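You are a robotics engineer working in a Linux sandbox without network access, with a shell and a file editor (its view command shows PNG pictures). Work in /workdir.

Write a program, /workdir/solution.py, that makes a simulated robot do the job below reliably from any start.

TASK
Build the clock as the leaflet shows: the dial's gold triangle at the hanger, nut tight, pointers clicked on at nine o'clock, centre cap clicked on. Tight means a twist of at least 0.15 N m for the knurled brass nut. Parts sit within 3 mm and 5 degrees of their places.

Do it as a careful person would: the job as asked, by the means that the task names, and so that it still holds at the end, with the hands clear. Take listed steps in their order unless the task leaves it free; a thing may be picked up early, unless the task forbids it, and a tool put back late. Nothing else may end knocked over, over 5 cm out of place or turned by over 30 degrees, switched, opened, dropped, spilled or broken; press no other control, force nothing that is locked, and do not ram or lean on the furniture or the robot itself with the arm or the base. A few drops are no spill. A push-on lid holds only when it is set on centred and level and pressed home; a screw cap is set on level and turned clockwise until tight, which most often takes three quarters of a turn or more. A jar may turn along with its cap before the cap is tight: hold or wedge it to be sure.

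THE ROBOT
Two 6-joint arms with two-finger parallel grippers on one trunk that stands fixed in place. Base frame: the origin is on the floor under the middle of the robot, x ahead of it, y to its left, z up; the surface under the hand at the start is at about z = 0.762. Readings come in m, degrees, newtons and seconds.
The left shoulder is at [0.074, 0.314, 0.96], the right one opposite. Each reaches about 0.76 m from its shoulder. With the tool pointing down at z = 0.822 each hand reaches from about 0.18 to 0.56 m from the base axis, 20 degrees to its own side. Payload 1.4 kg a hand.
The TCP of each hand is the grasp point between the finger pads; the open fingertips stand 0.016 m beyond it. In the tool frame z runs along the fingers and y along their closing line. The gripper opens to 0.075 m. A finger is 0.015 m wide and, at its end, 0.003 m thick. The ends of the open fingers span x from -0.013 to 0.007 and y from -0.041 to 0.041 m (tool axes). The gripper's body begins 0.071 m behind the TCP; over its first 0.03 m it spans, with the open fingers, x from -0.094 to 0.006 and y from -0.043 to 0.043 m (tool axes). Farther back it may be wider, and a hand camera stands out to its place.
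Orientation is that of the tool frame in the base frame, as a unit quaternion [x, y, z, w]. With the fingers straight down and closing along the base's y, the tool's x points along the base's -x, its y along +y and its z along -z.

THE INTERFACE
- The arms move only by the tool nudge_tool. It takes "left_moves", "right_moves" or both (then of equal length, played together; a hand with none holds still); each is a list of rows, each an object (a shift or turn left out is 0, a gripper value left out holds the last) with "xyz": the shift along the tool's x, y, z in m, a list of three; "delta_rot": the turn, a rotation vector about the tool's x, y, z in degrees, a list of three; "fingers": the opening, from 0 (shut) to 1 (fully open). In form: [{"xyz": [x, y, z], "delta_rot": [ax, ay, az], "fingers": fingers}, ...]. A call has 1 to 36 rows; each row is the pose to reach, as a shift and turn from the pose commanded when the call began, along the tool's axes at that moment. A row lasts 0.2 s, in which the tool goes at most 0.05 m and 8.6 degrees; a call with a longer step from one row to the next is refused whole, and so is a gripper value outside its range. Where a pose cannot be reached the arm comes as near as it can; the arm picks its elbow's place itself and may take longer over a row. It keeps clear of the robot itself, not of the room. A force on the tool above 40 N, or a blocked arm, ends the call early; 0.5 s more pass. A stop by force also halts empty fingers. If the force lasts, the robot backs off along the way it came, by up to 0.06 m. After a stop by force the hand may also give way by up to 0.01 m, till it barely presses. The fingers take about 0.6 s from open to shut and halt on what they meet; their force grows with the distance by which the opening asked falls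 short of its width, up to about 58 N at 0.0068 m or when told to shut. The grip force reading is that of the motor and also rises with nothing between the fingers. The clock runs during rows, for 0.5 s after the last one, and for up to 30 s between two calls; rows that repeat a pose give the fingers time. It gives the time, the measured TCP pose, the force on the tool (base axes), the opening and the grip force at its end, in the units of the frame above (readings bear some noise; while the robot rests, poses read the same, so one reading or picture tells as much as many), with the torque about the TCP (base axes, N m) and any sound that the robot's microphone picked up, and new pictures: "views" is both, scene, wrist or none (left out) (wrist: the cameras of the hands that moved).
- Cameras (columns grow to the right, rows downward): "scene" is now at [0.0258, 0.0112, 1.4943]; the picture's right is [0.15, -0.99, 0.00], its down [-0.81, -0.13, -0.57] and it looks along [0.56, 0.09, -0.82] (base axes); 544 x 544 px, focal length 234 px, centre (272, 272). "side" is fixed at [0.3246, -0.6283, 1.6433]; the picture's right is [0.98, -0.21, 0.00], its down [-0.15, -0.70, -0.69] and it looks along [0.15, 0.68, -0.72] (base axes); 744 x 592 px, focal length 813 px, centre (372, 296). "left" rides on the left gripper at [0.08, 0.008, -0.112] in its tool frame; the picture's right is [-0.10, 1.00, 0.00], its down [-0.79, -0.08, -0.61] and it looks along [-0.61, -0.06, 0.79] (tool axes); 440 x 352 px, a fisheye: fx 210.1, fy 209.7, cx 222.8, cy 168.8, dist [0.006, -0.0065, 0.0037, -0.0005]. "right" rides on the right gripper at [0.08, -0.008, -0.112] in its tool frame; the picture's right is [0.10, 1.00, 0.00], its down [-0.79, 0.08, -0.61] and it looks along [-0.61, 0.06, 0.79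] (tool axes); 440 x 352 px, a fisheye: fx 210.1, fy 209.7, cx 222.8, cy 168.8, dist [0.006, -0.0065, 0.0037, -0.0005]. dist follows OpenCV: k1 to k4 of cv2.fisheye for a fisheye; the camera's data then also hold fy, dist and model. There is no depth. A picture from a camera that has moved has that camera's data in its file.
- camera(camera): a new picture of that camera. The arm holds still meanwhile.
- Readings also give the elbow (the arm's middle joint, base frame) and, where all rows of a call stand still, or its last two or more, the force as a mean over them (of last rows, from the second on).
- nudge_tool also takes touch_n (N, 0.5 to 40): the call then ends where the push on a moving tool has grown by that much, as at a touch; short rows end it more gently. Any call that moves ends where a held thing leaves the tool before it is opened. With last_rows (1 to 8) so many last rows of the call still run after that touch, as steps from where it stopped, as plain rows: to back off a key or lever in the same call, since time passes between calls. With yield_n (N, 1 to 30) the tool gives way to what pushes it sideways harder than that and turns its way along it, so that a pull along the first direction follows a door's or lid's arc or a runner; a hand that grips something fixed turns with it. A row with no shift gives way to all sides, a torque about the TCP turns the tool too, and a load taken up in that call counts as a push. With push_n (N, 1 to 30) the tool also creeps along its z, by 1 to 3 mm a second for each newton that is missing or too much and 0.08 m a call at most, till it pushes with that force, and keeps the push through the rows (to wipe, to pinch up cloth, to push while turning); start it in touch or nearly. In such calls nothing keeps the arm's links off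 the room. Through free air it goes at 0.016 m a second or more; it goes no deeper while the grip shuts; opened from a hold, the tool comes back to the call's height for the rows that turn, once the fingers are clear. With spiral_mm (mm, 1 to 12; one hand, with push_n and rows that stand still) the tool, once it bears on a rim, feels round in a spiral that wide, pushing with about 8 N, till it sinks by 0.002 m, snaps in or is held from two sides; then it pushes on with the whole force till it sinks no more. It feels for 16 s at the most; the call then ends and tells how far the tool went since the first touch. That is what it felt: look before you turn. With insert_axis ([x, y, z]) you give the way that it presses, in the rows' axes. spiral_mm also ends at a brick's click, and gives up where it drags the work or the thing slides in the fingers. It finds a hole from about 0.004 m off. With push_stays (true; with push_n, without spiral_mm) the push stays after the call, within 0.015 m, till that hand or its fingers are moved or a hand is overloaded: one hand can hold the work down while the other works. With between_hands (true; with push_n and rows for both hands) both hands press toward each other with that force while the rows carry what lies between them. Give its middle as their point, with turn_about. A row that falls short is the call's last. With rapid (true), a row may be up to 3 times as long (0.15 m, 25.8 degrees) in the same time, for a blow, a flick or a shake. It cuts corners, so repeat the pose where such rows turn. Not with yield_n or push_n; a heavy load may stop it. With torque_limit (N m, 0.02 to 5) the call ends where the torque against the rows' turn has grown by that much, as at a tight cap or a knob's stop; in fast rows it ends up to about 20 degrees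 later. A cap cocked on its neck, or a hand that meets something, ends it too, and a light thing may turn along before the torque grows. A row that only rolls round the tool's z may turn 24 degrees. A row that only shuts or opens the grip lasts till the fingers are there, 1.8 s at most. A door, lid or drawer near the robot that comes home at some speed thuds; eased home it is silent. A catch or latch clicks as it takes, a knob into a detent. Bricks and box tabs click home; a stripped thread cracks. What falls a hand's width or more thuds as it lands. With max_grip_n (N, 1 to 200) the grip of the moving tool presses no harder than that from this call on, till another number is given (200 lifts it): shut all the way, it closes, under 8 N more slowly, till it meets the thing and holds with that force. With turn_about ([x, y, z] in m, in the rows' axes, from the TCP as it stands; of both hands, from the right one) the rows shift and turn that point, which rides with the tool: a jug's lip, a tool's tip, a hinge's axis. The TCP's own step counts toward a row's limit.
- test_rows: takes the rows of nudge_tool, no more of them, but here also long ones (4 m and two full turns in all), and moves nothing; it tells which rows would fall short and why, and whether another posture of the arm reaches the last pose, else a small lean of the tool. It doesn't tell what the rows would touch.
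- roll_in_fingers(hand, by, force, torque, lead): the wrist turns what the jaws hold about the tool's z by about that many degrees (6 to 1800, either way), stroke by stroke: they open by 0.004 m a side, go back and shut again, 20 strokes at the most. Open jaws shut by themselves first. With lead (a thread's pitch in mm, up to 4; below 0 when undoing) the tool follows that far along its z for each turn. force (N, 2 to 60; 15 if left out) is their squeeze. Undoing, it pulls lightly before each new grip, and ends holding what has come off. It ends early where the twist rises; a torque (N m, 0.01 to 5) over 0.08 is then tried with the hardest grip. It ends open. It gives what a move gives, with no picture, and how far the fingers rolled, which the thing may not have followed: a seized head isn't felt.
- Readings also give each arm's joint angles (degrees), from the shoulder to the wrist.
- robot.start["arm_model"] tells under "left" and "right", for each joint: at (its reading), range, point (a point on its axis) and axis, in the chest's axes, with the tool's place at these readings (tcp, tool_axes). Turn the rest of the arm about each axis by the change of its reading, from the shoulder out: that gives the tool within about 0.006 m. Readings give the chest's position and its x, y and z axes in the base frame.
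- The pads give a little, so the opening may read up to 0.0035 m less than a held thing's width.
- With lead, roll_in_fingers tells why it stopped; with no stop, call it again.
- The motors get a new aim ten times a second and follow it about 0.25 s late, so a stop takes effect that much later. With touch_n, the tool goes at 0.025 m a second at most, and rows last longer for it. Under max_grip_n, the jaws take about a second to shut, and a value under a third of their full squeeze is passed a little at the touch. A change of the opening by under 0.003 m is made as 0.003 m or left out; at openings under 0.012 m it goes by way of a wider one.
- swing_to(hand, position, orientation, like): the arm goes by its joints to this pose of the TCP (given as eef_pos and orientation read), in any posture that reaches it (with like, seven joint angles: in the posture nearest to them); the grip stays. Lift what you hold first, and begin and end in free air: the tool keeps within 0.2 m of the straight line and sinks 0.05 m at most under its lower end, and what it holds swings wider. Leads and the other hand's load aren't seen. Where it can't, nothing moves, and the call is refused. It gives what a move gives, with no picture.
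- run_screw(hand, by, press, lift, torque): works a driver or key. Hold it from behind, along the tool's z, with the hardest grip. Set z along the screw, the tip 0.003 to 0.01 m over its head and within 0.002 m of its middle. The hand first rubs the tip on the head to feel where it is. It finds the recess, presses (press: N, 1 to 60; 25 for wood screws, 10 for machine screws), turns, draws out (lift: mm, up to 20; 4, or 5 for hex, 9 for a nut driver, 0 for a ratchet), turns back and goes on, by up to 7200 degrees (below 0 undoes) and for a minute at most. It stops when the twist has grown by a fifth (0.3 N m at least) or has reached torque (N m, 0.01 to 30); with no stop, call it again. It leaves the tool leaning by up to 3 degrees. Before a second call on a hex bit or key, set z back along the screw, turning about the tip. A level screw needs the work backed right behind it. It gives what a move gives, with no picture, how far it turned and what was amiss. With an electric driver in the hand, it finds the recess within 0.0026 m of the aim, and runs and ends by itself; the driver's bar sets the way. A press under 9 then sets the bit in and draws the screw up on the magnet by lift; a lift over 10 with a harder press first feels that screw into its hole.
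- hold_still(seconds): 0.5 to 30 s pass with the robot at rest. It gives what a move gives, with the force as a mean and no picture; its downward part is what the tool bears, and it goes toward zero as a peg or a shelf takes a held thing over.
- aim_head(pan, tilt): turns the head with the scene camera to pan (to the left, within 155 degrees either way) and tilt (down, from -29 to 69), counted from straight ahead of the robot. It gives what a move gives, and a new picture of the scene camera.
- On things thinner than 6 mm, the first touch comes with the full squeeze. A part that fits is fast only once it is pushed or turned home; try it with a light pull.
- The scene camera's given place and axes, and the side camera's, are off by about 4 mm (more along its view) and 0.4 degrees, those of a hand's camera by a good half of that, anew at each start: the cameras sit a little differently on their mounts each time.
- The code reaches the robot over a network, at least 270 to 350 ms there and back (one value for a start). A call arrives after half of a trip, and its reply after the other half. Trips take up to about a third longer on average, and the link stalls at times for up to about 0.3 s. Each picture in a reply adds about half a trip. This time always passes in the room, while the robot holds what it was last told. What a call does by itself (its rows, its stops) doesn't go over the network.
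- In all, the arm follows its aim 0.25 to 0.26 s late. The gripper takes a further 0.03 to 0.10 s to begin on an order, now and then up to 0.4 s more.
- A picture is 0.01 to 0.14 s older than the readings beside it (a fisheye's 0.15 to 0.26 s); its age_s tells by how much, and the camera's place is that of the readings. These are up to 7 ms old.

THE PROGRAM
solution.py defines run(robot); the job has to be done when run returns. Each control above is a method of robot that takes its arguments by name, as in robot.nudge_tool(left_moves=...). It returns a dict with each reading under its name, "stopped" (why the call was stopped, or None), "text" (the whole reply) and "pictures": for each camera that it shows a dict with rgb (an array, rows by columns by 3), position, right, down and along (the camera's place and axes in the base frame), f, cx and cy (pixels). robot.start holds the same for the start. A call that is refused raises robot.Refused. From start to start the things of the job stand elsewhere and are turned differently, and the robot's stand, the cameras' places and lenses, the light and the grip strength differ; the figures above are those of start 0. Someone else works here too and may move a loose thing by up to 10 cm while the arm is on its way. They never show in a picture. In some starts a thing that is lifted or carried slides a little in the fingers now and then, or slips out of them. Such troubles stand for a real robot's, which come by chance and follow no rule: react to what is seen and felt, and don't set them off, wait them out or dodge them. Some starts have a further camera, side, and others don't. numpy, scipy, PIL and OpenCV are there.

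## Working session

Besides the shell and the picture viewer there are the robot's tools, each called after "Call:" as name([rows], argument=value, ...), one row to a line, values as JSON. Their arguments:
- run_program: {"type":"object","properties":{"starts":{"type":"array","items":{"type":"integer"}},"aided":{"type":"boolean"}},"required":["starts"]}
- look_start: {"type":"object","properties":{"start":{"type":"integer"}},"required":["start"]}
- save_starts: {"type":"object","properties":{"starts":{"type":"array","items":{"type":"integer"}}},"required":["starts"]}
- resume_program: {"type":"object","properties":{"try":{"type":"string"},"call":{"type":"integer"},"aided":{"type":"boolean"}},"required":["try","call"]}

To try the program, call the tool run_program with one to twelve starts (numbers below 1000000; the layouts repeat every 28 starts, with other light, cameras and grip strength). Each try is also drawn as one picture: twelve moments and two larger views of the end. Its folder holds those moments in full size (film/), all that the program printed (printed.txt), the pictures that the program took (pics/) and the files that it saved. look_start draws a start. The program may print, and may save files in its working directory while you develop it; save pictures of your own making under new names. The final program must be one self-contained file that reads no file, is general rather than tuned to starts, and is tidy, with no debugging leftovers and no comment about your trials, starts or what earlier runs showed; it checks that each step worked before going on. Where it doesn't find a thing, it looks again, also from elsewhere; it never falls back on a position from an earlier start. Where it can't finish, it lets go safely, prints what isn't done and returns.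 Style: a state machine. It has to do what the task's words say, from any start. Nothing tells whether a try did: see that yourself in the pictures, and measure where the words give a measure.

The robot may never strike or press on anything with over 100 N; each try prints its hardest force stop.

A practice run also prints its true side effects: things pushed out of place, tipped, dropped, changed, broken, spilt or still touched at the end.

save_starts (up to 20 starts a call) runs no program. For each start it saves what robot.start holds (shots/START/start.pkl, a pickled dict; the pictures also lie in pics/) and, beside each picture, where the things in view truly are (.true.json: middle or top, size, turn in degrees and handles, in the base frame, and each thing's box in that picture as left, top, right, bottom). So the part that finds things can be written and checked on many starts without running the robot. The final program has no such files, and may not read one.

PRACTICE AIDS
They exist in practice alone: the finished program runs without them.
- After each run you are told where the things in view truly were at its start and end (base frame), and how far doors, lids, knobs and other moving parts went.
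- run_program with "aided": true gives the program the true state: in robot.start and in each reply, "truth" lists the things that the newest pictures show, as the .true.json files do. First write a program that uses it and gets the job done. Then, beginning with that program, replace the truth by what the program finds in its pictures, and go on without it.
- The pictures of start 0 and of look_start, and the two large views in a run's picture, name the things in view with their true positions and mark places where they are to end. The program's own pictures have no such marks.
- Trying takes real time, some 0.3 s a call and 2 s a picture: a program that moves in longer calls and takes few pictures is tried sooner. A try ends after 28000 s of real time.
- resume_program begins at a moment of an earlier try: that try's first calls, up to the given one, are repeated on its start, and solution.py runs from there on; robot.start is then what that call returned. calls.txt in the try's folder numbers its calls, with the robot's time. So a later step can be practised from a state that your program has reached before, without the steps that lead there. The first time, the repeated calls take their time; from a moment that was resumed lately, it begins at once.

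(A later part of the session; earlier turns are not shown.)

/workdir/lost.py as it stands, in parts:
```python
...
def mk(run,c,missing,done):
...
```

```bash
cd /workdir; sed -n 271,520p src/08_job.py
```

```text
        azimuth = arm.radial(place) + swing
        posts = [aloft(frame(place - back * toward(azimuth), lean(azimuth, 25))) for back in (0.09, 0.14, 0.19)]
        posts = [post for post in posts if arm.bend([post]) > 40]
        if not posts:
            return []
        self.take_over(arm)
        arm.glide(posts[0], FULL_OPENING)
        landmark = min((self.board, self.clock), key=lambda thing: np.linalg.norm((thing.pose[:3, 3] - place)[:2]))
        with suppress(NotSeen):
            self.world.sight(arm, landmark, span=9)
        shot = arm.shoot()
        guesses = guesses or self.likely_poses(arm, shot)
        pairs = [(guess, self.measure_loose(arm, shot, guess)) for guess in guesses]
        return sorted((pair for pair in pairs if pair[1].share > 0.65), key=lambda pair: -pair[1].merit)

    def measure_loose(self, arm, shot, guess):
        """Measures a part that lies flat on something, where nothing holds it in its place."""
        return self.world.measure(arm, shot, SHAPES[self.name], guess, (0.003, 0.003, 0.0002), (0.3, 0.3, 6))

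    def note_part(self, pose):
        """Notes that the missing part has been found in this pose."""
        nearest = min((thing for thing in self.world.things.values() if thing.solids),
                      key=lambda thing: np.linalg.norm((thing.pose - pose)[:2, 3]))
        pose = inv(nearest.pose) @ frame(pose[:3, 3], about_z(heading(pose)))
        off_home = twist(pose, self.part.home)
        at_home = np.linalg.norm(off_home[:3]) < 0.004 and (self.part.angle is None or abs(off_home[5]) < 0.05)
        nearest.parts[self.name] = self.part.home if nearest is self.board and at_home else pose

    # ---- handling

    def clearance(self, T):
        """How far a hand that comes down to this pose stays from the clock, and from the dial on its stand."""
        stand, points = self.world.things['dial board'], apply(T, HAND_POINTS)
        columns = [(apply(stand.pose, PARTS['dial'].home[:3, 3] + DIAL_THICKNESS * UP),
                    DIAL_RADIUS if 'dial' in stand.parts else 0.03)]
        if not self.threaded:
            pointer_on = 'hour pointer' in self.clock.parts and self.name != 'hour pointer'
            columns += [(self.on_shaft(0.01), DIAL_RADIUS), (self.on_shaft(SHAFT_TOP), 0.045 if pointer_on else 0.005)]
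        return min([np.maximum(np.hypot(*(points - top)[:, :2].T) - radius, points[:, 2] - top[2]).min()
                    for top, radius in columns if top[2] > points[:, 2].min() + 0.004], default=np.inf)

    def approaches(self, arm):
        """Azimuths at which an arm might take the part and bring it to the shaft, with a cost, the best first."""
        source, ahead = self.holder.place(self.name), arm.radial(self.shaft)
        options = []
        for swing in range(-68, 69, 4):
            there, here, cost = arm.radial(source[:3, 3]) + swing, 0, 0.1 * abs(swing)
            if self.part.angle is not None:
                blade = wrap(heading(source) - there)
                wanted = wrap(self.twelve + self.part.angle - blade - ahead)
                here = np.clip(wanted, -30, 30)
                cost += 0.15 * abs(here) + 0.5 * abs(wanted - here) + 25 * over_blade(blade)
            options.append((cost, there, ahead + here))
        return sorted(options)

    def plan(self, arm):
        """A score, the tilt, and the azimuths at the part and at the shaft, at which an arm moves it best."""
        place, options = self.holder.place(self.name)[:3, 3], []
        for cost, there, here in self.approaches(arm):
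            for tilt in range(26, 53, 2):
                ends = pinch(place, there, tilt), pinch(self.on_shaft(self.part.seat), here, tilt)
                room = self.clearance(ends[0])
                bend = room > 0.008 and arm.bend([aloft(T) for T in ends]) and arm.bend(ends)
                if bend:
                    score = min(bend, 56 + 7 * self.variation) - 0.5 * tilt - 2 * max(tilt - 44, 0)
                    options.append((score - cost - 1000 * max(0.03 - room, 0), tilt, there, here))
            if len(options) > 20:
                break
        return max(options, default=(-np.inf, 0, 0, 0))

    def pick_up(self, arm, load):
        """Notes that the fingers hold the part, at this pose in the tool frame."""
        if not self.holds(arm):
            raise Trouble(f'the fingers closed to {arm.opening * 1000:.0f} mm')
        holder = self.holder
        self.taken_at = holder, inv(holder.pose) @ arm.pose
        if holder is not self.clock:
            self.world.loosen(holder, 0.001, 0.5)
        arm.part, arm.load = self.name, load
        del holder.parts[self.name]

    def lay(self, height, angle):
        """Notes that the part lies on the shaft, at this height and angle."""
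        droop = DROOP if self.part.angle is not None and self.waiting else 0
        self.clock.parts[self.name] = frame(height * UP, about_z(angle) @ about_y(droop))

    def put_down(self, arm, height):
        self.lay(height, heading(inv(self.clock.pose) @ arm.pose @ arm.load))
        arm.part = None

    def let_go(self, arm, lift=0.02):
        arm.relax()
        arm.relax(self.part.width + 0.015, rows=3)
        arm.move(shifted(arm.pose, lift * UP), step=0.005)

    def withdraw(self, arm):
        """Opens the fingers, draws the hand back along them and takes it up."""
        arm.part = None
        for opening in (self.part.width + 0.005, self.part.width + 0.017):
            arm.relax(max(arm.opening, opening), rows=3)
        if apply(arm.pose, CORNER)[2] < TRAVEL_HEIGHT - 0.008:
            arm.move(shifted(arm.pose, -0.045 * arm.pose[:3, 2]), step=0.006)
        self.rise(arm)

    def lower(self, arm, look, joints, doubt):
        """Lowers the held part round the shaft.

        Where it lands on a ledge, it is lifted and tried at the likeliest place that is left.
        doubt is how far off its measured place may be, along the arm and across it.
        """
        azimuth = arm.radial(self.shaft)
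        places = np.mgrid[-20:21, -20:21].reshape(2, -1).T * 0.0002
        chance = np.exp(-0.5 * np.sum((places / doubt) ** 2, 1))

        def where():
            return (apply(arm.pose, arm.load[:3, 3]) - self.shaft) @ about_z(azimuth)

        def pulse(shift):
            arm.pulse(shift, azimuth, arm.load[:3, 3], look, joints)

        for _ in range(12):
            touches = self.sink(places[chance.argmax()], where, pulse, arm.kicks[joints])
            ledge = where()[2]
            if ledge < self.part.rest + 0.002:
                return
            for touch in touches:
                chance *= 1 - 0.6 * np.exp(-0.5 * np.sum((places - touch) ** 2, 1) / slack(self.part, ledge) ** 2)
            for _ in range(5):
                if where()[2] < ledge + 0.0008:
                    pulse(np.array([0, 0, 0.0015]))
            look(closely=True)
        raise Trouble('it does not go down the shaft')

    def sink(self, aim, where, pulse, kicks):
        """Pulses the held part down at a place about the shaft's axis; returns where it would go no lower."""
        part, learned = self.part, kicks.copy()
        lowest, touches, steers = where()[2], [], 0
        while where()[2] > part.rest + 0.001:
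            at = where()
            room, steer = slack(part, at[2]), np.clip(0.85 * (aim - at[:2]), -0.003, 0.003)
            if len(touches) >= (3 if min(abs(at[2] - top) for top in [part.rest, *LEDGES]) < 0.002 else 8):
                kicks[:] = learned    # it was not friction that held the joints back
                break
            if np.abs(aim - at[:2]).max() > room and steers < (10 if at[2] > SHAFT_TOP + 0.001 else 3):
                steers += 1
                pulse(steer)
                continue
            pulse(np.r_[steer, -min(at[2] - part.rest, 3.3 * room)])
            touches, steers = touches + [where()[:2]], 0
            if where()[2] < lowest - 0.0004:
                lowest, touches, learned = where()[2], [], kicks.copy()
        return touches

    def bear_down(self, arm, point, most):
        """Presses a point of the tool down ever harder till the part clicks, leaning a little outward."""
        at, way = arm.link, 0.15 * toward(arm.radial(self.shaft)) - UP
        for force in (6, 11, *range(15, most + 1, 3)):
            if not self.world.clicked:
                with suppress(Stopped, OutOfReach):
                    arm.play([at + arm.strain_for(force * way, point)] * 3)
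        with suppress(Stopped):
            arm.play([at] * 3)

    def turn(self, arm, start, by):
        """Turns the hand about the shaft till it is at an angle to a start pose, bearing down lightly."""
        axis, now = self.on_shaft(self.part.rest), wrap(heading(arm.pose) - heading(start))
        arc = [turned(start, axis, about_z(a)) for a in np.linspace(now, by, int(abs(by - now) / 4.5) + 2)[1:]]
        arm.follow(arc, strain=arm.strain_for(-2.5 * UP, apply(inv(start), axis)))

    def sweep(self, arm):
        """A score, the tilt, and the first and last azimuth of an arm's best stroke round the nut."""
        options, ahead = [], arm.radial(self.shaft)
        for tilt in (28, 32, 36, 40, 44):
            first, last = (max([a for a in range(0, most + 1, 5) if least < arm.bend(
                [pinch(self.on_shaft(height), ahead + way * a, tilt) for height in (0.014, 0.03)])], default=-50)
                for way, most, least in ((1, 50, 54), (-1, 55, 42)))
            options.append((first + last - 1.5 * tilt, tilt, ahead + first, ahead - last))
        return max(options)

    def at_nut(self, azimuth, above):
        foot = self.clock.parts['nut'][2, 3]
        return pinch(self.on_shaft(max(foot + 0.0005, 0.014) + above), azimuth, self.strokes[0])

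    def go_to_nut(self):
        """Brings the hand that can turn the nut farthest over it."""
        arm = max(self.world.arms, key=self.sweep)
        self.take_over(arm)
        self.overlook(arm)
        self.world.sight(arm, self.clock, span=9)
        self.strokes = _, first, last = self.sweep(arm)[1:]
        if first - last < 30:
            raise OutOfReach('neither hand can turn it')
        arm.move(self.at_nut(arm.radial(self.shaft), 0.02), self.part.width + 0.015)
        self.centre_dial(arm, self.world.sight(arm, self.clock)[0])
        return first, last

    def stroke(self, first, last, grip, steps=1):
        """Takes the nut at one azimuth, turns it to the other in steps and lets go.

        Returns the number of the step at which its twist ended the turn, or None.
        """
        world, arm, part = self.world, self.arm, self.part

        def look():
            world.sight(arm, self.clock, learn=False)

        now = np.degrees(np.arctan2(arm.pose[1, 2], arm.pose[0, 2]))
        way = np.linspace(now, first, int(abs(first - now) / 7) + 2)
        arm.follow([self.at_nut(azimuth, 0.011) for azimuth in way], part.width + 0.015)
        world.loosen(self.clock, 0.0002, 1)
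        self.centre_dial(arm, world.sight(arm, self.clock)[0])
        arm.move(self.at_nut(first, 0.001), step=0.004)
        look()
        arm.servo(CORNER, apply(self.at_nut(first, 0), CORNER), look, first, (0.002, 0.0016, 0.0013))
        arm.relax(0, rows=5, max_grip_n=grip)
        start, tight_at = arm.pose, None
        for step in range(1, steps + 1):
            if not self.holds(arm):
                raise Trouble(f'the fingers closed to {arm.opening * 1000:.0f} mm')
            self.turn(arm, start, (last - first) * step / steps)
            if steps > 1 and arm.torque[2] > TWIST:
                tight_at = step
                break
        foot = self.clock.parts['nut'][2, 3] + PITCH * wrap(heading(arm.pose) - heading(start)) / 360
        self.clock.parts['nut'] = frame(max(part.seat, foot) * UP)
        self.let_go(arm, lift=0.011)
        return tight_at

    def rub(self, arm, by):
        """Turns the dial with the backs of the shut fingers on its rim."""
        centre = self.on_shaft(PARTS['dial'].seat + DIAL_THICKNESS / 2)
        azimuth = arm.radial(centre) - by / 2
        run_up = azimuth - 3 * np.sign(by)    # takes up the joints' slack before the touch
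        arm.glide(aloft(at_rim(centre, run_up, 0.015)), 0)
        self.world.sight(arm, self.clock, span=5)
        arm.move(at_rim(centre, run_up, 0.012))
        arm.move(at_rim(centre, azimuth, 0.003), step=0.003, strain=0)
        arm.move(at_rim(centre, azimuth, 0), step=0.002, strain=arm.strain_for(1.5 * toward(azimuth), CORNER))
        arc = [at_rim(centre, azimuth + a, -0.001) for a in np.linspace(0, by, int(abs(by) / 3) + 3)[1:]]
        arm.follow(arc, strain=arm.strain_for(1.5 * toward(azimuth + by / 2), CORNER))
        arm.move(at_rim(centre, azimuth + by, 0.012), step=0.004, strain=0)
```

```bash
cd /workdir; cat src/09_job2.py
```

```text
class Job(Moves):
    """The state machine. Each state is a method that returns the name of the next one."""

    def run(self):
        state = 'survey'
        while state:
            try:
                state = self.step(state)
            except (Trouble, self.world.robot.Refused, np.linalg.LinAlgError) as trouble:
                print(f'{self.name}: {trouble}')
                self.tries[self.name] += 1
                if state in ('give_up', 'finish'):
                    state = 'report'
                else:
                    state = 'recover' if self.tries[self.name] <= 5 and self.world.time < PATIENCE else 'give_up'

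    def step(self, state):
        return getattr(self, state)()

    # ---- beginning

    def survey(self):
        self.find(PATCHES)
        self.world.tie(self.world.hanger, self.clock, 0)
        return 'calibrate'

    def calibrate(self):
        """Finds each camera's place on its hand from the open fingers over the bare bench."""
        for arm in self.world.arms:
            for y, azimuth in ((0.17, -25), (0.12, -45), (0.22, -10)):
                arm.glide(frame([0.27, y * arm.sign, 0.84], lean(azimuth * arm.sign, -25)), FULL_OPENING)
                bodies, guess = arm.bodies(), inv(arm.camera)
                fit = Fit(arm.shoot(), bodies[:4], guess, placed(bodies[4:], guess), belief(0.003, 0.23),
                          pivot=ORIGIN, reaches=(10, 7, 4, 3, 2, 2))
                if fit.share > 0.6:
                    arm.camera = inv(fit.pose)
                    break
            else:
                raise NotSeen(f'the {arm.side} fingers do not show clearly')
            self.park(arm)
        return 'choose'

    def choose(self):
        """Takes the work up where the next part stands."""
        if not self.todo:
            return 'finish'
        if self.arm and self.arm.part:
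            return 'watch' if self.name == 'dial' else 'thread'
        if self.holder is None:
            return 'search'
        if self.threaded:
            return {'dial': 'turn_dial', 'nut': 'run_down_nut'}.get(self.name, 'inspect')
        return 'fetch_dial' if self.name == 'dial' else 'fetch'

    def done(self):
        print(f'{self.todo.pop(0)}: done')
        self.world.clicked = False
        return 'choose'

    # ---- the small parts

    def fetch(self):
        world, name, part, holder = self.world, self.name, self.part, self.holder
        arm = max(world.arms, key=self.plan)
        score, tilt, azimuth, at_shaft = self.plan(arm)
        if score == -np.inf:
            raise OutOfReach('neither hand can get at it')
        hold = max(part.hold, 0.0008) if self.astray else part.hold

        def goal(height):
            return pinch(holder.place(name)[:3, 3] + (hold + height) * UP, azimuth, tilt)

        def look():
            world.sight(arm, holder, learn=False)

        self.take_over(arm)
        arm.glide(aloft(goal(0)), part.width + 0.02)
        world.sight(arm, holder, span=9)
        _, tilt, azimuth, at_shaft = max(self.plan(arm), (-1e3, tilt, azimuth, at_shaft))
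        if part.angle is not None and over_blade(heading(holder.place(name)) - azimuth):
            hold += 0.0008
        shown = []
        for height, step, span in ((0.045, 0.02, 3), (0.016, 0.012, 0), (0.003, 0.004, 0)):
            arm.move(goal(height), step=step)
            shot, fit = world.sight(arm, holder, span)
            shown.append(holder.share_of(name, fit))
            if self.astray:
                _, share, pose = self.measure_loose(arm, shot, holder.place(name))
                if share > 0.5:
                    holder.parts[name], shown[-1] = inv(holder.pose) @ pose, share
        if max(shown) < 0.4:
            self.miss()
        arm.servo(CORNER, apply(goal(0), CORNER), look, azimuth, (0.0008, 0.0007, 0.0007))
        arm.play([arm.command] * 6, 0, max_grip_n=part.grip)
        look()
        seated = self.threaded and holder.parts[name][2, 3] < part.seat + 0.003
        self.pick_up(arm, inv(arm.pose) @ holder.place(name))
        self.grasp = tilt, at_shaft
        if seated and part.angle is not None:
            self.turn(arm, arm.pose, at_shaft - azimuth)
            return 'align'
        arm.move(shifted(arm.pose, 0.03 * UP), step=0.004)
        self.check_load(arm, arm.shoot())
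        return 'thread'

    def thread(self):
        world, arm, part = self.world, self.arm, self.part
        tilt, azimuth = self.grasp

        def goal(height):
            R = lean(azimuth, tilt)
            if part.angle is not None:
                R = about_z(np.clip(self.off_its_hour(frame(R=R) @ arm.load), -leeway, leeway)) @ R
            return frame(self.on_shaft(height) - R @ arm.load[:3, 3], R)

        def look(closely=False):
            shot, _ = world.sight(arm, self.clock, learn=False)
            if closely or not self.holds(arm):
                self.check_load(arm, shot)

        for leeway in (20, 10, 5, 0):    # how far the hand may turn to make up for a pointer's angle in it
            if arm.bend([aloft(goal(0))]) and arm.bend([goal(part.rest)]) > 46:
                break
        self.rise(arm)
        arm.glide(aloft(goal(0)))
        self.check_load(arm, world.sight(arm, self.clock, span=9)[0])
        for height, step in ((0.018, 0.012), (0.007, 0.004)):
            arm.move(goal(SHAFT_TOP + height), step=step)
            shot, _ = world.sight(arm, self.clock)
        self.check_load(arm, shot)
        self.centre_dial(arm, shot)
        self.lower(arm, look, UPRIGHT, doubt=(0.0012, 0.0005))
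        if self.name in CLICKING:
            return 'press' if part.angle is None else 'align'
        return 'start_nut' if self.name == 'nut' else 'release'

    def align(self):
        """Turns a pointer to its hour; one that is far off or hard to see is set down, to be looked at from above."""
        arm = self.arm
        for _ in range(5):
            share = self.check_load(arm, self.world.sight(arm, self.clock, learn=False)[0])
            miss = self.off_its_hour(arm.pose @ arm.load)
            if abs(miss) > 12 or share < 0.65:
                break
            if abs(miss) < 2:
                return 'press'
            self.turn(arm, arm.pose, miss)
        return 'release'

    def press(self):
        """Presses the held part home, as hard as the pads' friction allows."""
        self.bear_down(self.arm, self.arm.load[:3, 3], most=27)
        return 'release'

    def release(self):
        self.put_down(self.arm, self.part.rest if self.waiting else self.part.seat)
        self.let_go(self.arm, lift=0.03)
        return 'inspect'

    def inspect(self):
        """Checks the part where it was left; one that is not home yet is pushed or taken up again."""
        part = self.part
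        self.lay(self.clock.parts[self.name][2, 3], heading(self.clock.parts[self.name]))
        pose = self.survey_part(self.arm)
        high = pose[2, 3] > part.seat + 0.003
        askew = 0 if part.angle is None else abs(self.off_its_hour(self.clock.pose @ pose))
        self.lay(pose[2, 3] if high else part.rest if self.waiting else part.seat, heading(pose))
        if self.world.clicked and (high or askew > 5):
            self.faults.append(f'the {self.name} has clicked on out of place')
        if self.world.clicked or not (high or self.waiting):
            return 'done'
        self.count(f'fresh starts with the {self.name}', 6)
        return 'fetch' if high or askew > 3 else 'push'

    def push(self):
        """Pushes a part home from above, with the fingertips on either side of the shaft."""
        top = self.on_shaft(self.part.rest + max(solid.starts[:, 2].max() for solid in SHAPES[self.name]))

        def post(arm, tilt, height):
            R = lean(arm.radial(top), tilt)
            return frame(top + height * UP - R @ CORNER, R)

        def look():
            self.world.sight(arm, self.clock, learn=False)

        def ease(arm, tilt):
            return min(arm.bend([aloft(post(arm, tilt, 0))]) and arm.bend([post(arm, tilt, 0)]), 52) - 0.5 * tilt

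        arm, tilt = max(product(self.world.arms, range(24, 49, 3)), key=lambda choice: ease(*choice))
        self.take_over(arm)
        arm.glide(aloft(post(arm, tilt, 0)), 2 * self.part.bore + 0.002)
        self.world.sight(arm, self.clock, span=9)
        for height in (0.016, 0.003):
            arm.move(post(arm, tilt, height), step=0.004)
            look()
        arm.servo(CORNER, top + 0.001 * UP, look, arm.radial(top), (0.0008, 0.0007, 0.001))
        self.bear_down(arm, CORNER, most=36)
        arm.move(shifted(arm.pose, 0.03 * UP), step=0.005)
        return 'inspect'

    # ---- the dial

    def fetch_dial(self):
        world, arm, board = self.world, self.world.left, self.board

        def goal(back, up):
            centre = apply(board.place('dial'), DIAL_THICKNESS / 2 * UP)
            return shifted(edgewise(centre, azimuth, 10), up * UP - back * toward(azimuth))

        if self.holder is not board or board.parts['dial'][2, 3] < self.part.home[2, 3] - 0.006:
            raise OutOfReach('it can be taken by its rim only from its stand')
        for azimuth in range(-6 * abs(self.variation), -80, -3):
            if arm.bend([goal(0.04, 0.09), goal(0.04, 0.01), goal(0, 0), goal(0, 0.1)], margin=8 + 3 * self.variation):
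                break
        self.take_over(arm)
        arm.glide(goal(0.04, 0.09), 0.032)
        world.sight(arm, board, span=9)
        for back, up, step in ((0.04, 0.012, 0.02), (0.02, 0.003, 0.012), (0, 0.002, 0.006)):
            arm.move(goal(back, up), step=step)
            world.sight(arm, board)
        start = arm.pose
        for opening, up in ((0.022, 0.003), (0.014, 0.006), (0, 0.008)):
            arm.move(shifted(start, up * UP), opening, strain=0, max_grip_n=self.part.grip)
            arm.play([arm.command] * 3, opening)
        self.pick_up(arm, inv(edgewise(DIAL_THICKNESS / 2 * UP, 0, 0)))
        arm.move(shifted(arm.pose, 0.03 * UP), step=0.006)
        arm.move(shifted(start, 0.1 * UP))
        return 'watch'

    def watch(self):
        """Stations the right camera over the clock: the hand that holds the dial sees only its edge."""
        world = self.world
        self.overlook(world.right, back=0.06, height=0.125)
        world.sight(world.right, self.clock, span=9)
        world.sight(world.right, self.clock)
        world.tie(world.hanger, self.clock, 0)
        return 'thread_dial'

    def thread_dial(self):
        arm, observer, part = self.world.left, self.world.right, self.part

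        def goal(height):
            R = edgewise(ORIGIN, azimuth, dip)[:3, :3]
            return frame(self.on_shaft(height) - R @ arm.load[:3, 3], R)

        def look(closely=False):
            if not self.holds(arm):
                raise Trouble('it has left the fingers')
            expected = arm.pose @ arm.load
            arm.bias[:3] += (self.see_dial(observer, expected, 2 * closely) - expected)[:3, 3]

        for dip, azimuth in ((dip, azimuth) for dip in range(3, 13) for azimuth in range(-90, -40, 3)):
            low = goal(part.seat)
            if arm.bend([goal(SHAFT_TOP + 0.025), low, shifted(low, -0.045 * low[:3, 2])]):
                break
        arm.glide(goal(SHAFT_TOP + 0.025))
        arm.load = inv(arm.pose) @ self.see_dial(observer, arm.pose @ arm.load, span=5)
        for height, step in ((0.014, 0.008), (0.006, 0.004)):
            arm.move(goal(SHAFT_TOP + height), step=step)
            look()
        self.lower(arm, look, SIDEWAYS, doubt=(0.0012, 0.0012))
        self.note_dial(frame(self.on_shaft(part.seat), about_z(heading(arm.pose @ arm.load))))
        self.withdraw(arm)
        self.note_dial(self.see_dial(observer, self.clock.place('dial')))
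        return 'turn_dial'

    def turn_dial(self):
        """Rubs the dial round till its triangle is at the hanger."""
        arm = self.arm
        self.take_over(arm)
        angle, lost = self.read_dial(arm), 0
        for _ in range(8):
            miss = DIAL_LEAD - angle
            if abs(miss) < 1.6:
                break
            by = np.clip(miss + lost * np.sign(miss), -60, 60) / np.interp(abs(miss), (5, 15), (1, 1.2))
            self.rub(arm, by)
            before, angle = angle, self.read_dial(arm)
            lost = np.clip((lost + np.sign(by) * (by + before - angle)) / 2, 0, 4) if abs(by) < 15 else 0
        if self.name == 'dial' and abs(angle) > 4:
            raise Trouble('it does not turn to the hanger')
        self.find_shaft(arm)
        return 'done' if self.name == 'dial' else 'run_down_nut'

    # ---- the nut

    def start_nut(self):
        self.put_down(self.arm, self.part.rest)
        self.turn(self.arm, self.arm.pose, -12)
        self.let_go(self.arm, lift=0.03)
        return 'run_down_nut'

    def run_down_nut(self):
        """Spins the nut down with a light grip; a dial that has crept is set right while it is still free."""
        first, last = self.go_to_nut()
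        while (gap := self.clock.parts['nut'][2, 3] - self.part.seat) > 0.0003:
            self.count('strokes', 90)
            self.stroke(first, last, grip=18)
            if gap < 0.0009 and self.dial_angle < -1.2:
                return 'turn_dial'
        return 'tighten'

    def tighten(self):
        """Turns the nut in small steps with a hard grip; it is tight once a fresh grip meets its twist at once."""
        _, first, last = self.strokes
        met = None
        for _ in range(14):
            before, met = met, self.stroke(first, last, grip=48, steps=int((first - last) / 7))
            if before and met and met <= 3:
                return 'check_nut'
        raise Trouble('it does not get tight')

    def check_nut(self):
        self.world.loosen(self.clock, 0.0002, 1)
        self.find_shaft(self.arm)
        if self.survey_part(self.arm)[2, 3] > self.part.seat + 0.002 or abs(self.dial_angle) > 4.3:
            return 'undo_nut'
        return 'done'

    def undo_nut(self):
        """Frees the dial, or a nut that has jammed, by most of a turn."""
        self.count('loosenings', 2)
        first, last = self.go_to_nut()
        for _ in range(int(300 / (first - last - 15)) + 1):
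            self.stroke(last + 15, first, grip=50)
        return 'turn_dial'

    # ---- trouble, and the end

    def recover(self):
        """Gets the hand clear and looks round afresh, so that the work can be taken up where it stands."""
        arm = self.arm
        if arm is None:
            return 'survey'
        arm.relax()
        if arm.part and self.holds(arm):
            self.rise(arm)
            return 'choose'
        if arm.part:
            self.lost_at = apply(arm.pose, arm.load[:3, 3])
            place = apply(inv(self.clock.pose), self.lost_at)
            if np.hypot(*place[:2]) < 0.005 and place[2] < SHAFT_TOP:
                self.put_down(arm, self.part.rest)
        self.withdraw(arm)
        arm.bias[:] = 0
        if self.holder is not self.clock:
            self.find({self.board.name: BOARD_PATCHES + [DIAL_PATCH] * ('dial' in self.board.parts)}, again=True)
        return 'choose'

    def search(self):
        """Looks for a missing part: where it was lost, then over its board, over the clock and all round them."""
        places = [self.lost_at, self.board.pose[:3, 3], self.shaft]
        places += [self.lost_at + 0.13 * toward(azimuth) for azimuth in (180, 90, -90, 0)]
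        for place in places:
            poses = [found.pose for _, found in self.spot(place, 10 * self.variation - 15)]
            # One picture leaves the distance open, so a find has to stay put when it is seen from another side.
            pairs = self.spot(poses[0][:3, 3], 10 * self.variation + 20, poses) if poses else []
            if pairs:
                _, found = min(pairs, key=lambda pair: np.linalg.norm((pair[1].pose - pair[0])[:3, 3]))
                self.note_part(found.pose)
                return 'choose'
        raise NotSeen('it cannot be found')

    def give_up(self):
        """Sets a held part back where it was taken from."""
        arm = self.arm
        if arm is None:
            return 'finish'
        if arm.part and self.holds(arm):
            holder, pose = self.taken_at
            self.rise(arm)
            arm.glide(aloft(holder.pose @ pose))
            with suppress(NotSeen):
                self.world.sight(arm, holder, span=9)
            arm.move(shifted(holder.pose @ pose, 0.003 * UP), step=0.006)
        self.withdraw(arm)
        return 'finish'

    def finish(self):
        for arm in self.world.arms:
            self.park(arm)
        return 'report'

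    def report(self):
        lacking = self.faults + [f'the {name} is not fitted' for name in self.todo]
        print(f'Not done: {"; ".join(lacking)}.' if lacking else 'The clock is built.')


def run(robot):
    Job(robot).run()
```

```bash
cd /workdir; cat lost.py off.py mock.py ed.py build.sh sol_dev036.py; ls runs | tail -30
```

```text
"""offline harness: job state for a picture of a run"""
import off,dev,pickle,sys,re
import clock as C
from clock import *
from builtins import print
lay=np.load('v/layout.npy')
class Rob:
    def __init__(s,n): s.start=pickle.load(open(f'/workdir/shots/{n%28}/start.pkl','rb'))
def mk(run,c,missing,done):
    n=int(run.split('start')[1]); j=Job(Rob(n)); w=j.world; l=lay[n%28]; d=off.raw(run,c); a=w.left if d['side']=='left' else w.right
    for k,(x,y,t) in {'clock':(.53,l[1],0),'dial board':(l[2],l[1]+l[3],l[4]),'pointer board':(l[5],l[1]+l[6],l[7])}.items(): w.settle(w.things[k],frame([x,y,0],about_z(t)))
    w.tie(w.hanger,w.clock,0)
    for k in done:
        del w.things[PARTS[k].board].parts[k]; w.clock.parts[k]=frame(PARTS[k].seat*UP,about_z(PARTS[k].angle or 0)); j.todo.remove(k)
        if k=='dial': w.clock.solids=SHAFT
    del w.things[PARTS[missing].board].parts[missing]; j.todo=[missing]
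    T=Shot(d).pose@inv(a.camera); x,y,_=T[:3,3]-a.chain.points[0]
    a.q=a.command=a.chain.inverse(T,np.array([-np.degrees(np.arctan2(y,x)),40,90,0,90,0])); a.opening=.075
    shot=Shot(d); a.shoot=lambda:shot; dev.S['draw']=False; dev.print=lambda *a,**k:0
    return j,a,shot
ORDER=list(PARTS)
def case(run,c,missing,mark):
    j,a,shot=mk(run,c,missing,ORDER[:ORDER.index(missing)])
    j.world.sight(a,j.world.things[mark],span=9); j.world.sight(a,j.world.things[mark],span=3)
    return j,a,shot
if __name__=='__main__':
    ims=[]
    for args in (('040_start118',932,'cap','clock'),('040_start118',941,'cap','pointer board'),('040_start123',714,'hour pointer','pointer board'),('040_start123',767,'hour pointer','clock'),('036_start27',815,'minute pointer','pointer board'),('036_start8',206,'washer','dial board')):
        j,a,shot=case(*args); m=colour_maps(shot)[SHAPES[j.name][0].material]
        ims.append(np.hstack([shot.rgb.clip(0,255),np.repeat(m[...,None]*255,3,2)]).astype(np.uint8)[::-1,::-1])
    cv2.imwrite('v/m.png',np.vstack([np.hstack(ims[i:i+2]) for i in (0,2,4)])[:,:,::-1])
"""offline access to run pictures"""
import sys,json,glob,re,pickle,cv2,numpy as np
sys.path.insert(0,'/workdir')
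np.set_printoptions(precision=1,suppress=True,linewidth=200)
_c={}
def raw(run,c):
    D=glob.glob(f'/workdir/runs/{run}')[0]
    if D not in _c:
        cs=[int(l.split()[0]) for l in open(D+'/calls.txt') if l.split()[-1] in('camera','aim_head')]
        ps=sorted((p for p in glob.glob(D+'/pics/*.png') if '/000_' not in p),key=lambda p:int(p.split('/')[-1].split('_')[0]))
        _c[D]=dict(zip(cs[::-1],ps[::-1]))
    p=_c[D][c]; d=json.load(open(p.replace('.png','.json'))); d['rgb']=cv2.imread(p)[:,:,::-1].copy(); d['side']=p.split('_')[-1][:-4]; return d
def states(run):
    return sorted((int(re.search(r'/j(\d+)_',p)[1]),p.split('/')[-1][6:-4]) for p in glob.glob(f'/workdir/runs/{run}/j*.pkl'))
def sights(run):
    out=[];st=''
    for l in open(f'/workdir/runs/{run}/log.txt'):
        if l.startswith('=='): st=l.split()[1]
        m=re.match(r'\s+(sight|measure) (\d+) (\w+) +(\w+)',l)
        if m: out.append((st,m[1],int(m[2]),m[3],m[4]))
    return out
def draw(shot,fit,name,C,s=2):
    im=cv2.resize(shot.rgb,None,fx=s,fy=s,interpolation=cv2.INTER_CUBIC).clip(0,255).astype(np.uint8)
    for u,g in zip(shot.project(C.apply(fit.pose,fit.points)),fit.found): cv2.circle(im,tuple(np.round((u+.5)*s-.5).astype(int)),1,(0,255,0) if g else (255,0,0),-1)
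    cv2.imwrite(name,im[:,:,::-1])
"""kinematic mock: checks reach and python errors of the whole job on all layouts"""
import sys,pickle,time,types
import clock as C
from clock import *
np.set_printoptions(precision=0,suppress=True,linewidth=220)
lay=np.load('v/layout.npy')
class Robot:
    class Refused(Exception): pass
    def __init__(s,n):
        s.start=pickle.load(open(f'shots/{n}/start.pkl','rb')); s.r={k:v for k,v in s.start.items()}; s.l=lay[n%28]
        s.ch={d:Chain(s.start,d) for d in('left','right')}; s.q={d:np.array(s.start[d+'_joint angles'])[JOINTS] for d in s.ch}
        s.aim={d:frame(s.start[d+'_eef_pos'],Rotation.from_quat(s.start[d+'_orientation']).as_matrix()) for d in s.ch}; s.c=dict(s.q); s.n=0; s.notes=[]; s.dial=30.; s.turn=0; s.bear=0; s.hard=0; s.dropped=set(); s.rng=np.random.default_rng(n+SEED); s.empty=False
    def nudge_tool(s,**k):
        s.n+=1; d='left' if 'left_moves' in k else 'right'; A=s.aim[d]; ch=s.ch[d]; r=dict(s.r,stopped=None); last=A; j=s.job; assert 0<len(k[d+'_moves'])<=36
        for row in k[d+'_moves']:
            T=A@frame(row['xyz'],rotation(np.radians(row['delta_rot']))); t=twist(T,last); last=T
            assert np.linalg.norm(t[:3])<=.05 and np.degrees(np.linalg.norm(t[3:]))<=8.6
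            c=ch.inverse(T,s.c[d])
            if c is None or min((c-ch.low).min(),(ch.high-c).min())<-.01: s.notes.append(f'ROW! {s.state} {j.name} {d} {c}'); continue
            s.c[d]=c
            if not s.bear: s.q[d]=np.clip(s.q[d],c-FRICTION,c+FRICTION)
            if 'fingers' in row:
                w=row['fingers']*.075
                s.r[d+'_gripper_width']=w if w>0 or s.state=='turn_dial' else j.part.width-.001
            tip=apply(ch.pose(s.q[d]),CORNER); o=s.ch['left' if d=='right' else 'right'].pose(s.q['left' if d=='right' else 'right'])
            s.near=min(getattr(s,'near',9),np.linalg.norm(o[:3,3]-tip))
        s.aim[d]=last; r=s.put(d)
        if s.bear: s.bear+=1
        if s.bear>6 and s.state==('push' if PUSH else 'press'): r['heard']='snap'
        if s.state=='tighten': s.hard+=1; r[d+'_ft_torque']=[0,0,.3*(s.hard>30)]
        if s.state=='thread' and j.name in DROP and j.name not in s.dropped:
            s.dropped.add(j.name); s.r[d+'_gripper_width']=r[d+'_gripper_width']=0; r['stopped']='left'
            for e in s.ch: s.aim[e]=s.ch[e].pose(s.q[e]); s.c[e]=s.q[e]
        return r
    def put(s,d):
        T=s.ch[d].pose(s.q[d]); s.r[d+'_eef_pos']=T[:3,3]; s.r[d+'_orientation']=Rotation.from_matrix(T[:3,:3]).as_quat(); s.r[d+'_joint angles']=np.insert(s.q[d],2,0); return dict(s.r,stopped=None)
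    def swing_to(s,hand,position,orientation,like):
        T=frame(position,Rotation.from_quat(orientation).as_matrix()); assert np.abs(twist(T,s.aim[hand])).max()<1e-6 and len(like)==7; s.notes.append('sw'); return dict(s.r,stopped=None)
    def camera(s,camera): return dict(s.r,stopped=None)
def find(j,wanted,again=False):
    for a in j.world.arms: j.park(a)
    l=j.world.robot.l
    for n,(x,y,a) in {'clock':(.53,l[1],0),'dial board':(l[2],l[1]+l[3],l[4]),'pointer board':(l[5],l[1]+l[6],l[7])}.items(): j.world.settle(j.world.things[n],frame([x,y,0],about_z(a)))
C.Moves.find=find
class F:
    share=1
    def __init__(s,shot,b,g,*a,**k): s.pose=g
C.Fit=F; C.Thing.share_of=lambda *a:1; C.Arm.shoot=lambda a:None
C.World.sight=lambda *a,**k:(None,F(None,None,np.eye(4)))
C.triangle_angle=lambda *a:(0,1)
import os
PUSH=os.environ.get('PUSH'); SEED=int(os.environ.get('SEED',0)); DROP=[n for n in PARTS if n[:3] in os.environ.get('DROP','')]
obear=C.Moves.bear_down
def bear(j,*a,**k):
    j.world.robot.bear=1; obear(j,*a,**k); j.world.robot.bear=0
C.Moves.bear_down=bear
def likely(j,arm,shot):
    g=j.world.robot.rng; u=g.random()**2; p=(1-u)*(j.board.pose@j.part.home)[:3,3]+u*j.shaft+g.normal(size=3)*.025
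    b=np.abs(apply(inv(j.board.pose),p)[:2]); r=np.hypot(*(p-j.shaft)[:2])
    p[2]=.828 if r<.07 and 'dial' in j.clock.parts else BOARD_TOP if (b<BOARD_HALF).all() else .74
    a=g.uniform(-180,180); j.world.robot.notes.append(f'[drop r{r*1e3:.0f} z{p[2]:.3f} {a:.0f}]'); return [frame(p,about_z(a))]
C.Moves.likely_poses=likely
C.World.measure=lambda w,arm,shot,solids,pose,*a,**k:Finding(9,1,pose)
C.Moves.see_dial=lambda j,arm,g,span=0: frame(g[:3,3],about_z(j.world.robot.dial))
def survey_part(j,arm): j.overlook(arm,20*j.variation,back=.01,height=.08); return j.clock.parts[j.name]
C.Moves.survey_part=survey_part
def pulse(a,shift,az,point,look,joints):
    r=a.world.robot; J=about_z(az).T@np.radians(a.jacobian(point)[:3]); m=list(joints); d=np.zeros(6); d[m]=np.linalg.solve(J[:,m],np.r_[shift,0][:3])
    r.q[a.side]=r.q[a.side]+d; a.read(r.put(a.side)); look()
    u=unit(J[:,m[1]]),unit(J[:,m[2]]); r.cond[r.state[:2]+r.job.name[:2]]=(a.side[0],round(a.q[2]),round(np.degrees(np.arccos(abs(u[0]@u[1])))))
C.Arm.pulse=pulse
orub=C.Moves.rub
def rub(j,arm,by): orub(j,arm,by); j.world.robot.dial+=by*.9
C.Moves.rub=rub
ostep=C.Job.step
def step(j,st):
    r=j.world.robot; r.state=st
    if st=='tighten' and not r.turn and UNDO: r.turn=1; j.world.tie(j.clock,j.world.hanger,-5); r.dial=-5
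    if st=='thread': r.notes.append(f'{j.name[:2]}:{j.arm.side[0]}{j.grasp[0]}/{j.grasp[1]:.0f}')
    if st=='tighten': r.notes.append(f'sw:{j.arm.side[0]}{np.array(j.strokes)}')
    return ostep(j,st)
C.Job.step=step
UNDO=os.environ.get('UNDO')
for n in map(int,sys.argv[1:]):
    r=Robot(n); r.cond={}; j=r.job=Job(r); out=[]; C.print=lambda x:out.append(x); t=time.time(); j.run()
    print(n,'y%.2f'%r.l[1],*[x for x in out if not x.endswith('done')],'calls',r.n,'near %.3f'%r.near,*dict.fromkeys(r.notes),'| minJ3',min(r.cond.items(),key=lambda x:x[1][1]),'cond',min(r.cond.items(),key=lambda x:x[1][2]),'%.0fs'%(time.time()-t),flush=True)
def sub(f,a,b,n=1):
    s=open(f).read(); assert s.count(a)==n,(f,a,s.count(a)); open(f,'w').write(s.replace(a,b))
def between(f,a,b,new):
    s=open(f).read(); i=s.index(a); j=s.index(b,i) if b else len(s); open(f,'w').write(s[:i]+new+s[j:])
G,S,X,V,A,W,P,J,K=['/workdir/src/'+n+'.py' for n in '01_geometry 02_solids 03_pictures 04_survey 05_arm 06_world 07_parts 08_job 09_job2'.split()]
#!/bin/bash
# build.sh [dev]
cd /workdir; cat src/0*.py > clock.py
if [ "$1" = final ]; then cp clock.py solution.py; fi
import sys,os,re
sys.path.insert(0,'/workdir')
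import dev
def run(robot):
    m=re.search(r'start(\d+)',os.getcwd()); n=int(m[1]) if m else -1
    dev.say('n',n)
    dev.go(robot,verbose=True,limit=5200,push='hou min cap' if n in(15,25,24) else '',drop={27:{'min':.3},1:{'cap':.2},8:{'was':.15}}.get(n,{}))
036_start4
036_start8
036_start9
037_start100
037_start101
037_start102
037_start103
037_start104
037_start105
037_start106
037_start107
037_start108
037_start109
037_start110
037_start111
038_start103
038_start109
039_start103
040_start112
040_start113
040_start114
040_start115
040_start116
040_start117
040_start118
040_start119
040_start120
040_start121
040_start122
040_start123
```

```bash
cd /workdir; ./build.sh; sed -i "s/dev.S\['draw'\]=False;/dev.S['draw']=False; dev.S['truth']={}; dev.S['calls']=1;/" lost.py; python3 lost.py
```

```text
(no output)
```

View /workdir/v/m.png

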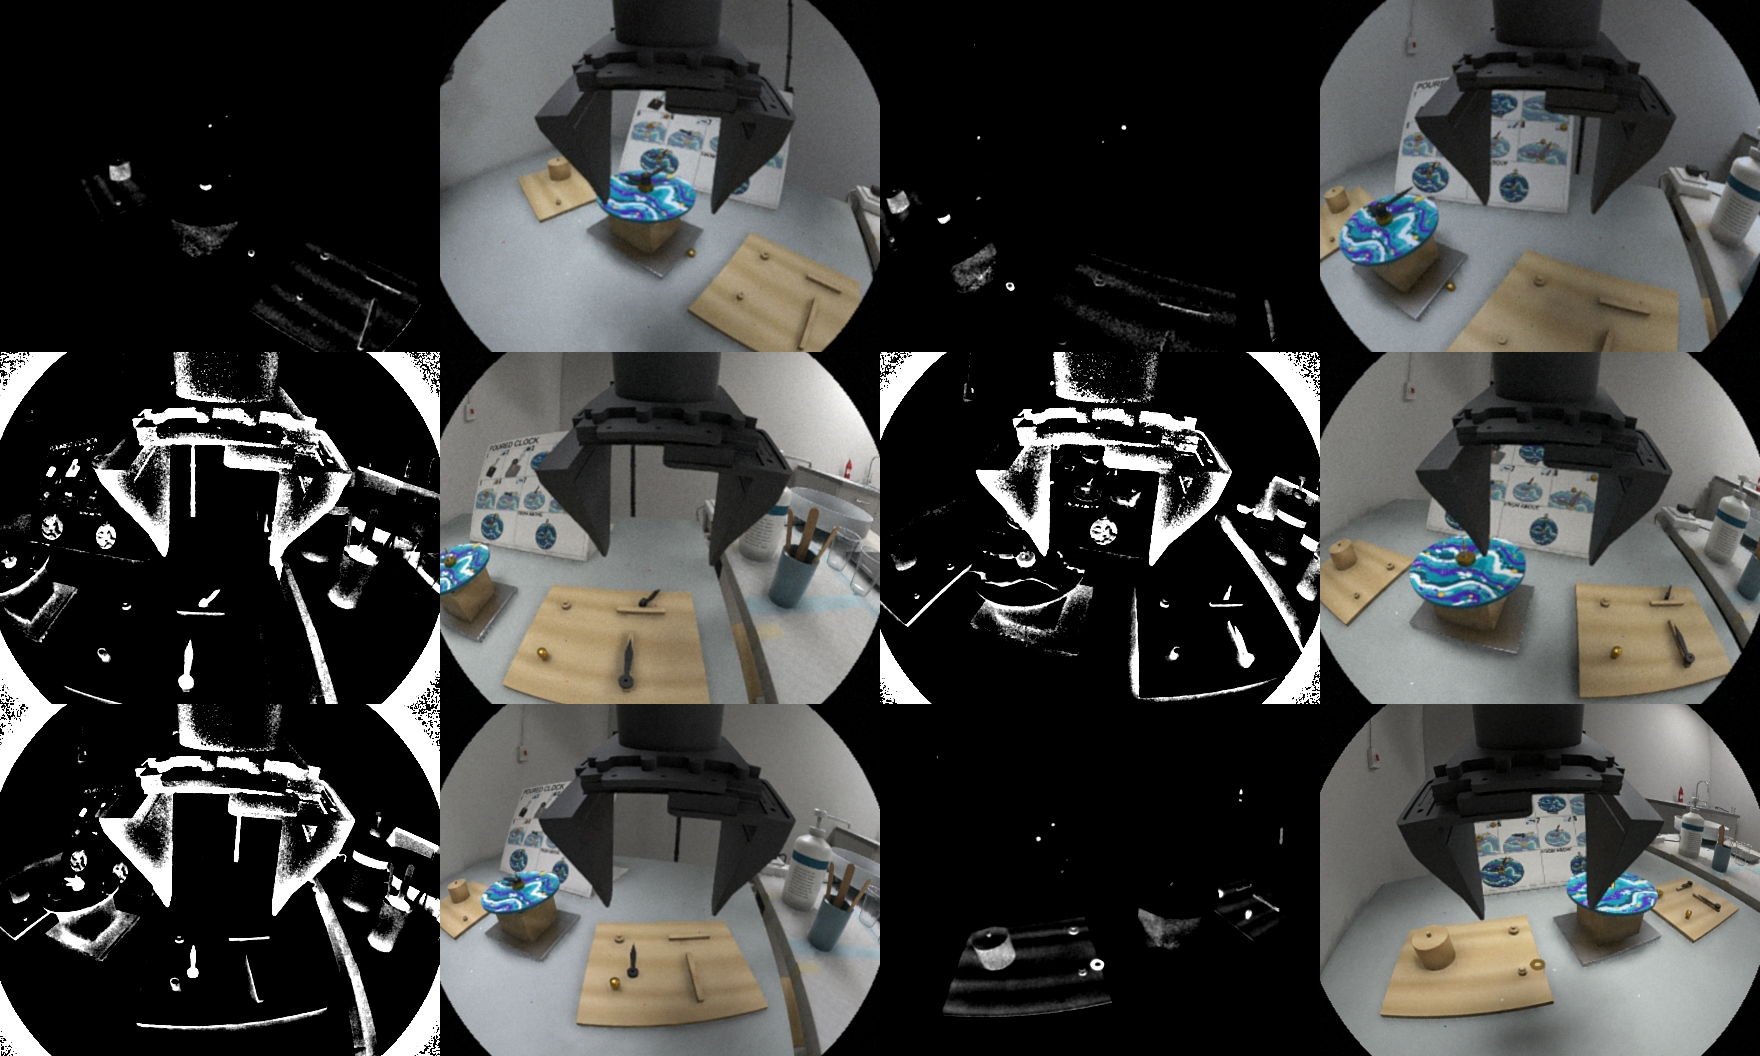

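```bash
cd /workdir; cat > t50.py <<'E'
from lost import *
def stains(shot):
    rgb=cv2.GaussianBlur(shot.rgb,(0,0),0.7); red,_,blue=np.moveaxis(rgb,-1,0)
    warmth=(red-blue)/(red+blue+20); bright=rgb.max(-1)
    around=cv2.medianBlur(np.clip(bright,0,255).astype(np.uint8),41)
    return warmth,bright/(around+1.)
ims=[]
for args in (('040_start118',932,'cap','clock'),('040_start123',714,'hour pointer','pointer board'),('040_start123',767,'hour pointer','clock'),('036_start27',815,'minute pointer','pointer board'),('036_start8',206,'washer','dial board'),('036_start1',899,'cap','pointer board')):
    j,a,shot=mk(*args[:3],[]); w,b=stains(shot)
    v=(w*255/.8) if 'pointer' not in args[2] else (1-b)*255/.8
    ims.append(np.hstack([shot.rgb.clip(0,255),cv2.applyColorMap(v.clip(0,255).astype(np.uint8),cv2.COLORMAP_JET)[...,::-1]]).astype(np.uint8)[::-1,::-1])
cv2.imwrite('v/m.png',np.vstack([np.hstack(ims[i:i+2]) for i in (0,2,4)])[:,:,::-1])
E
python3 t50.py
```

```text
(no output)
```

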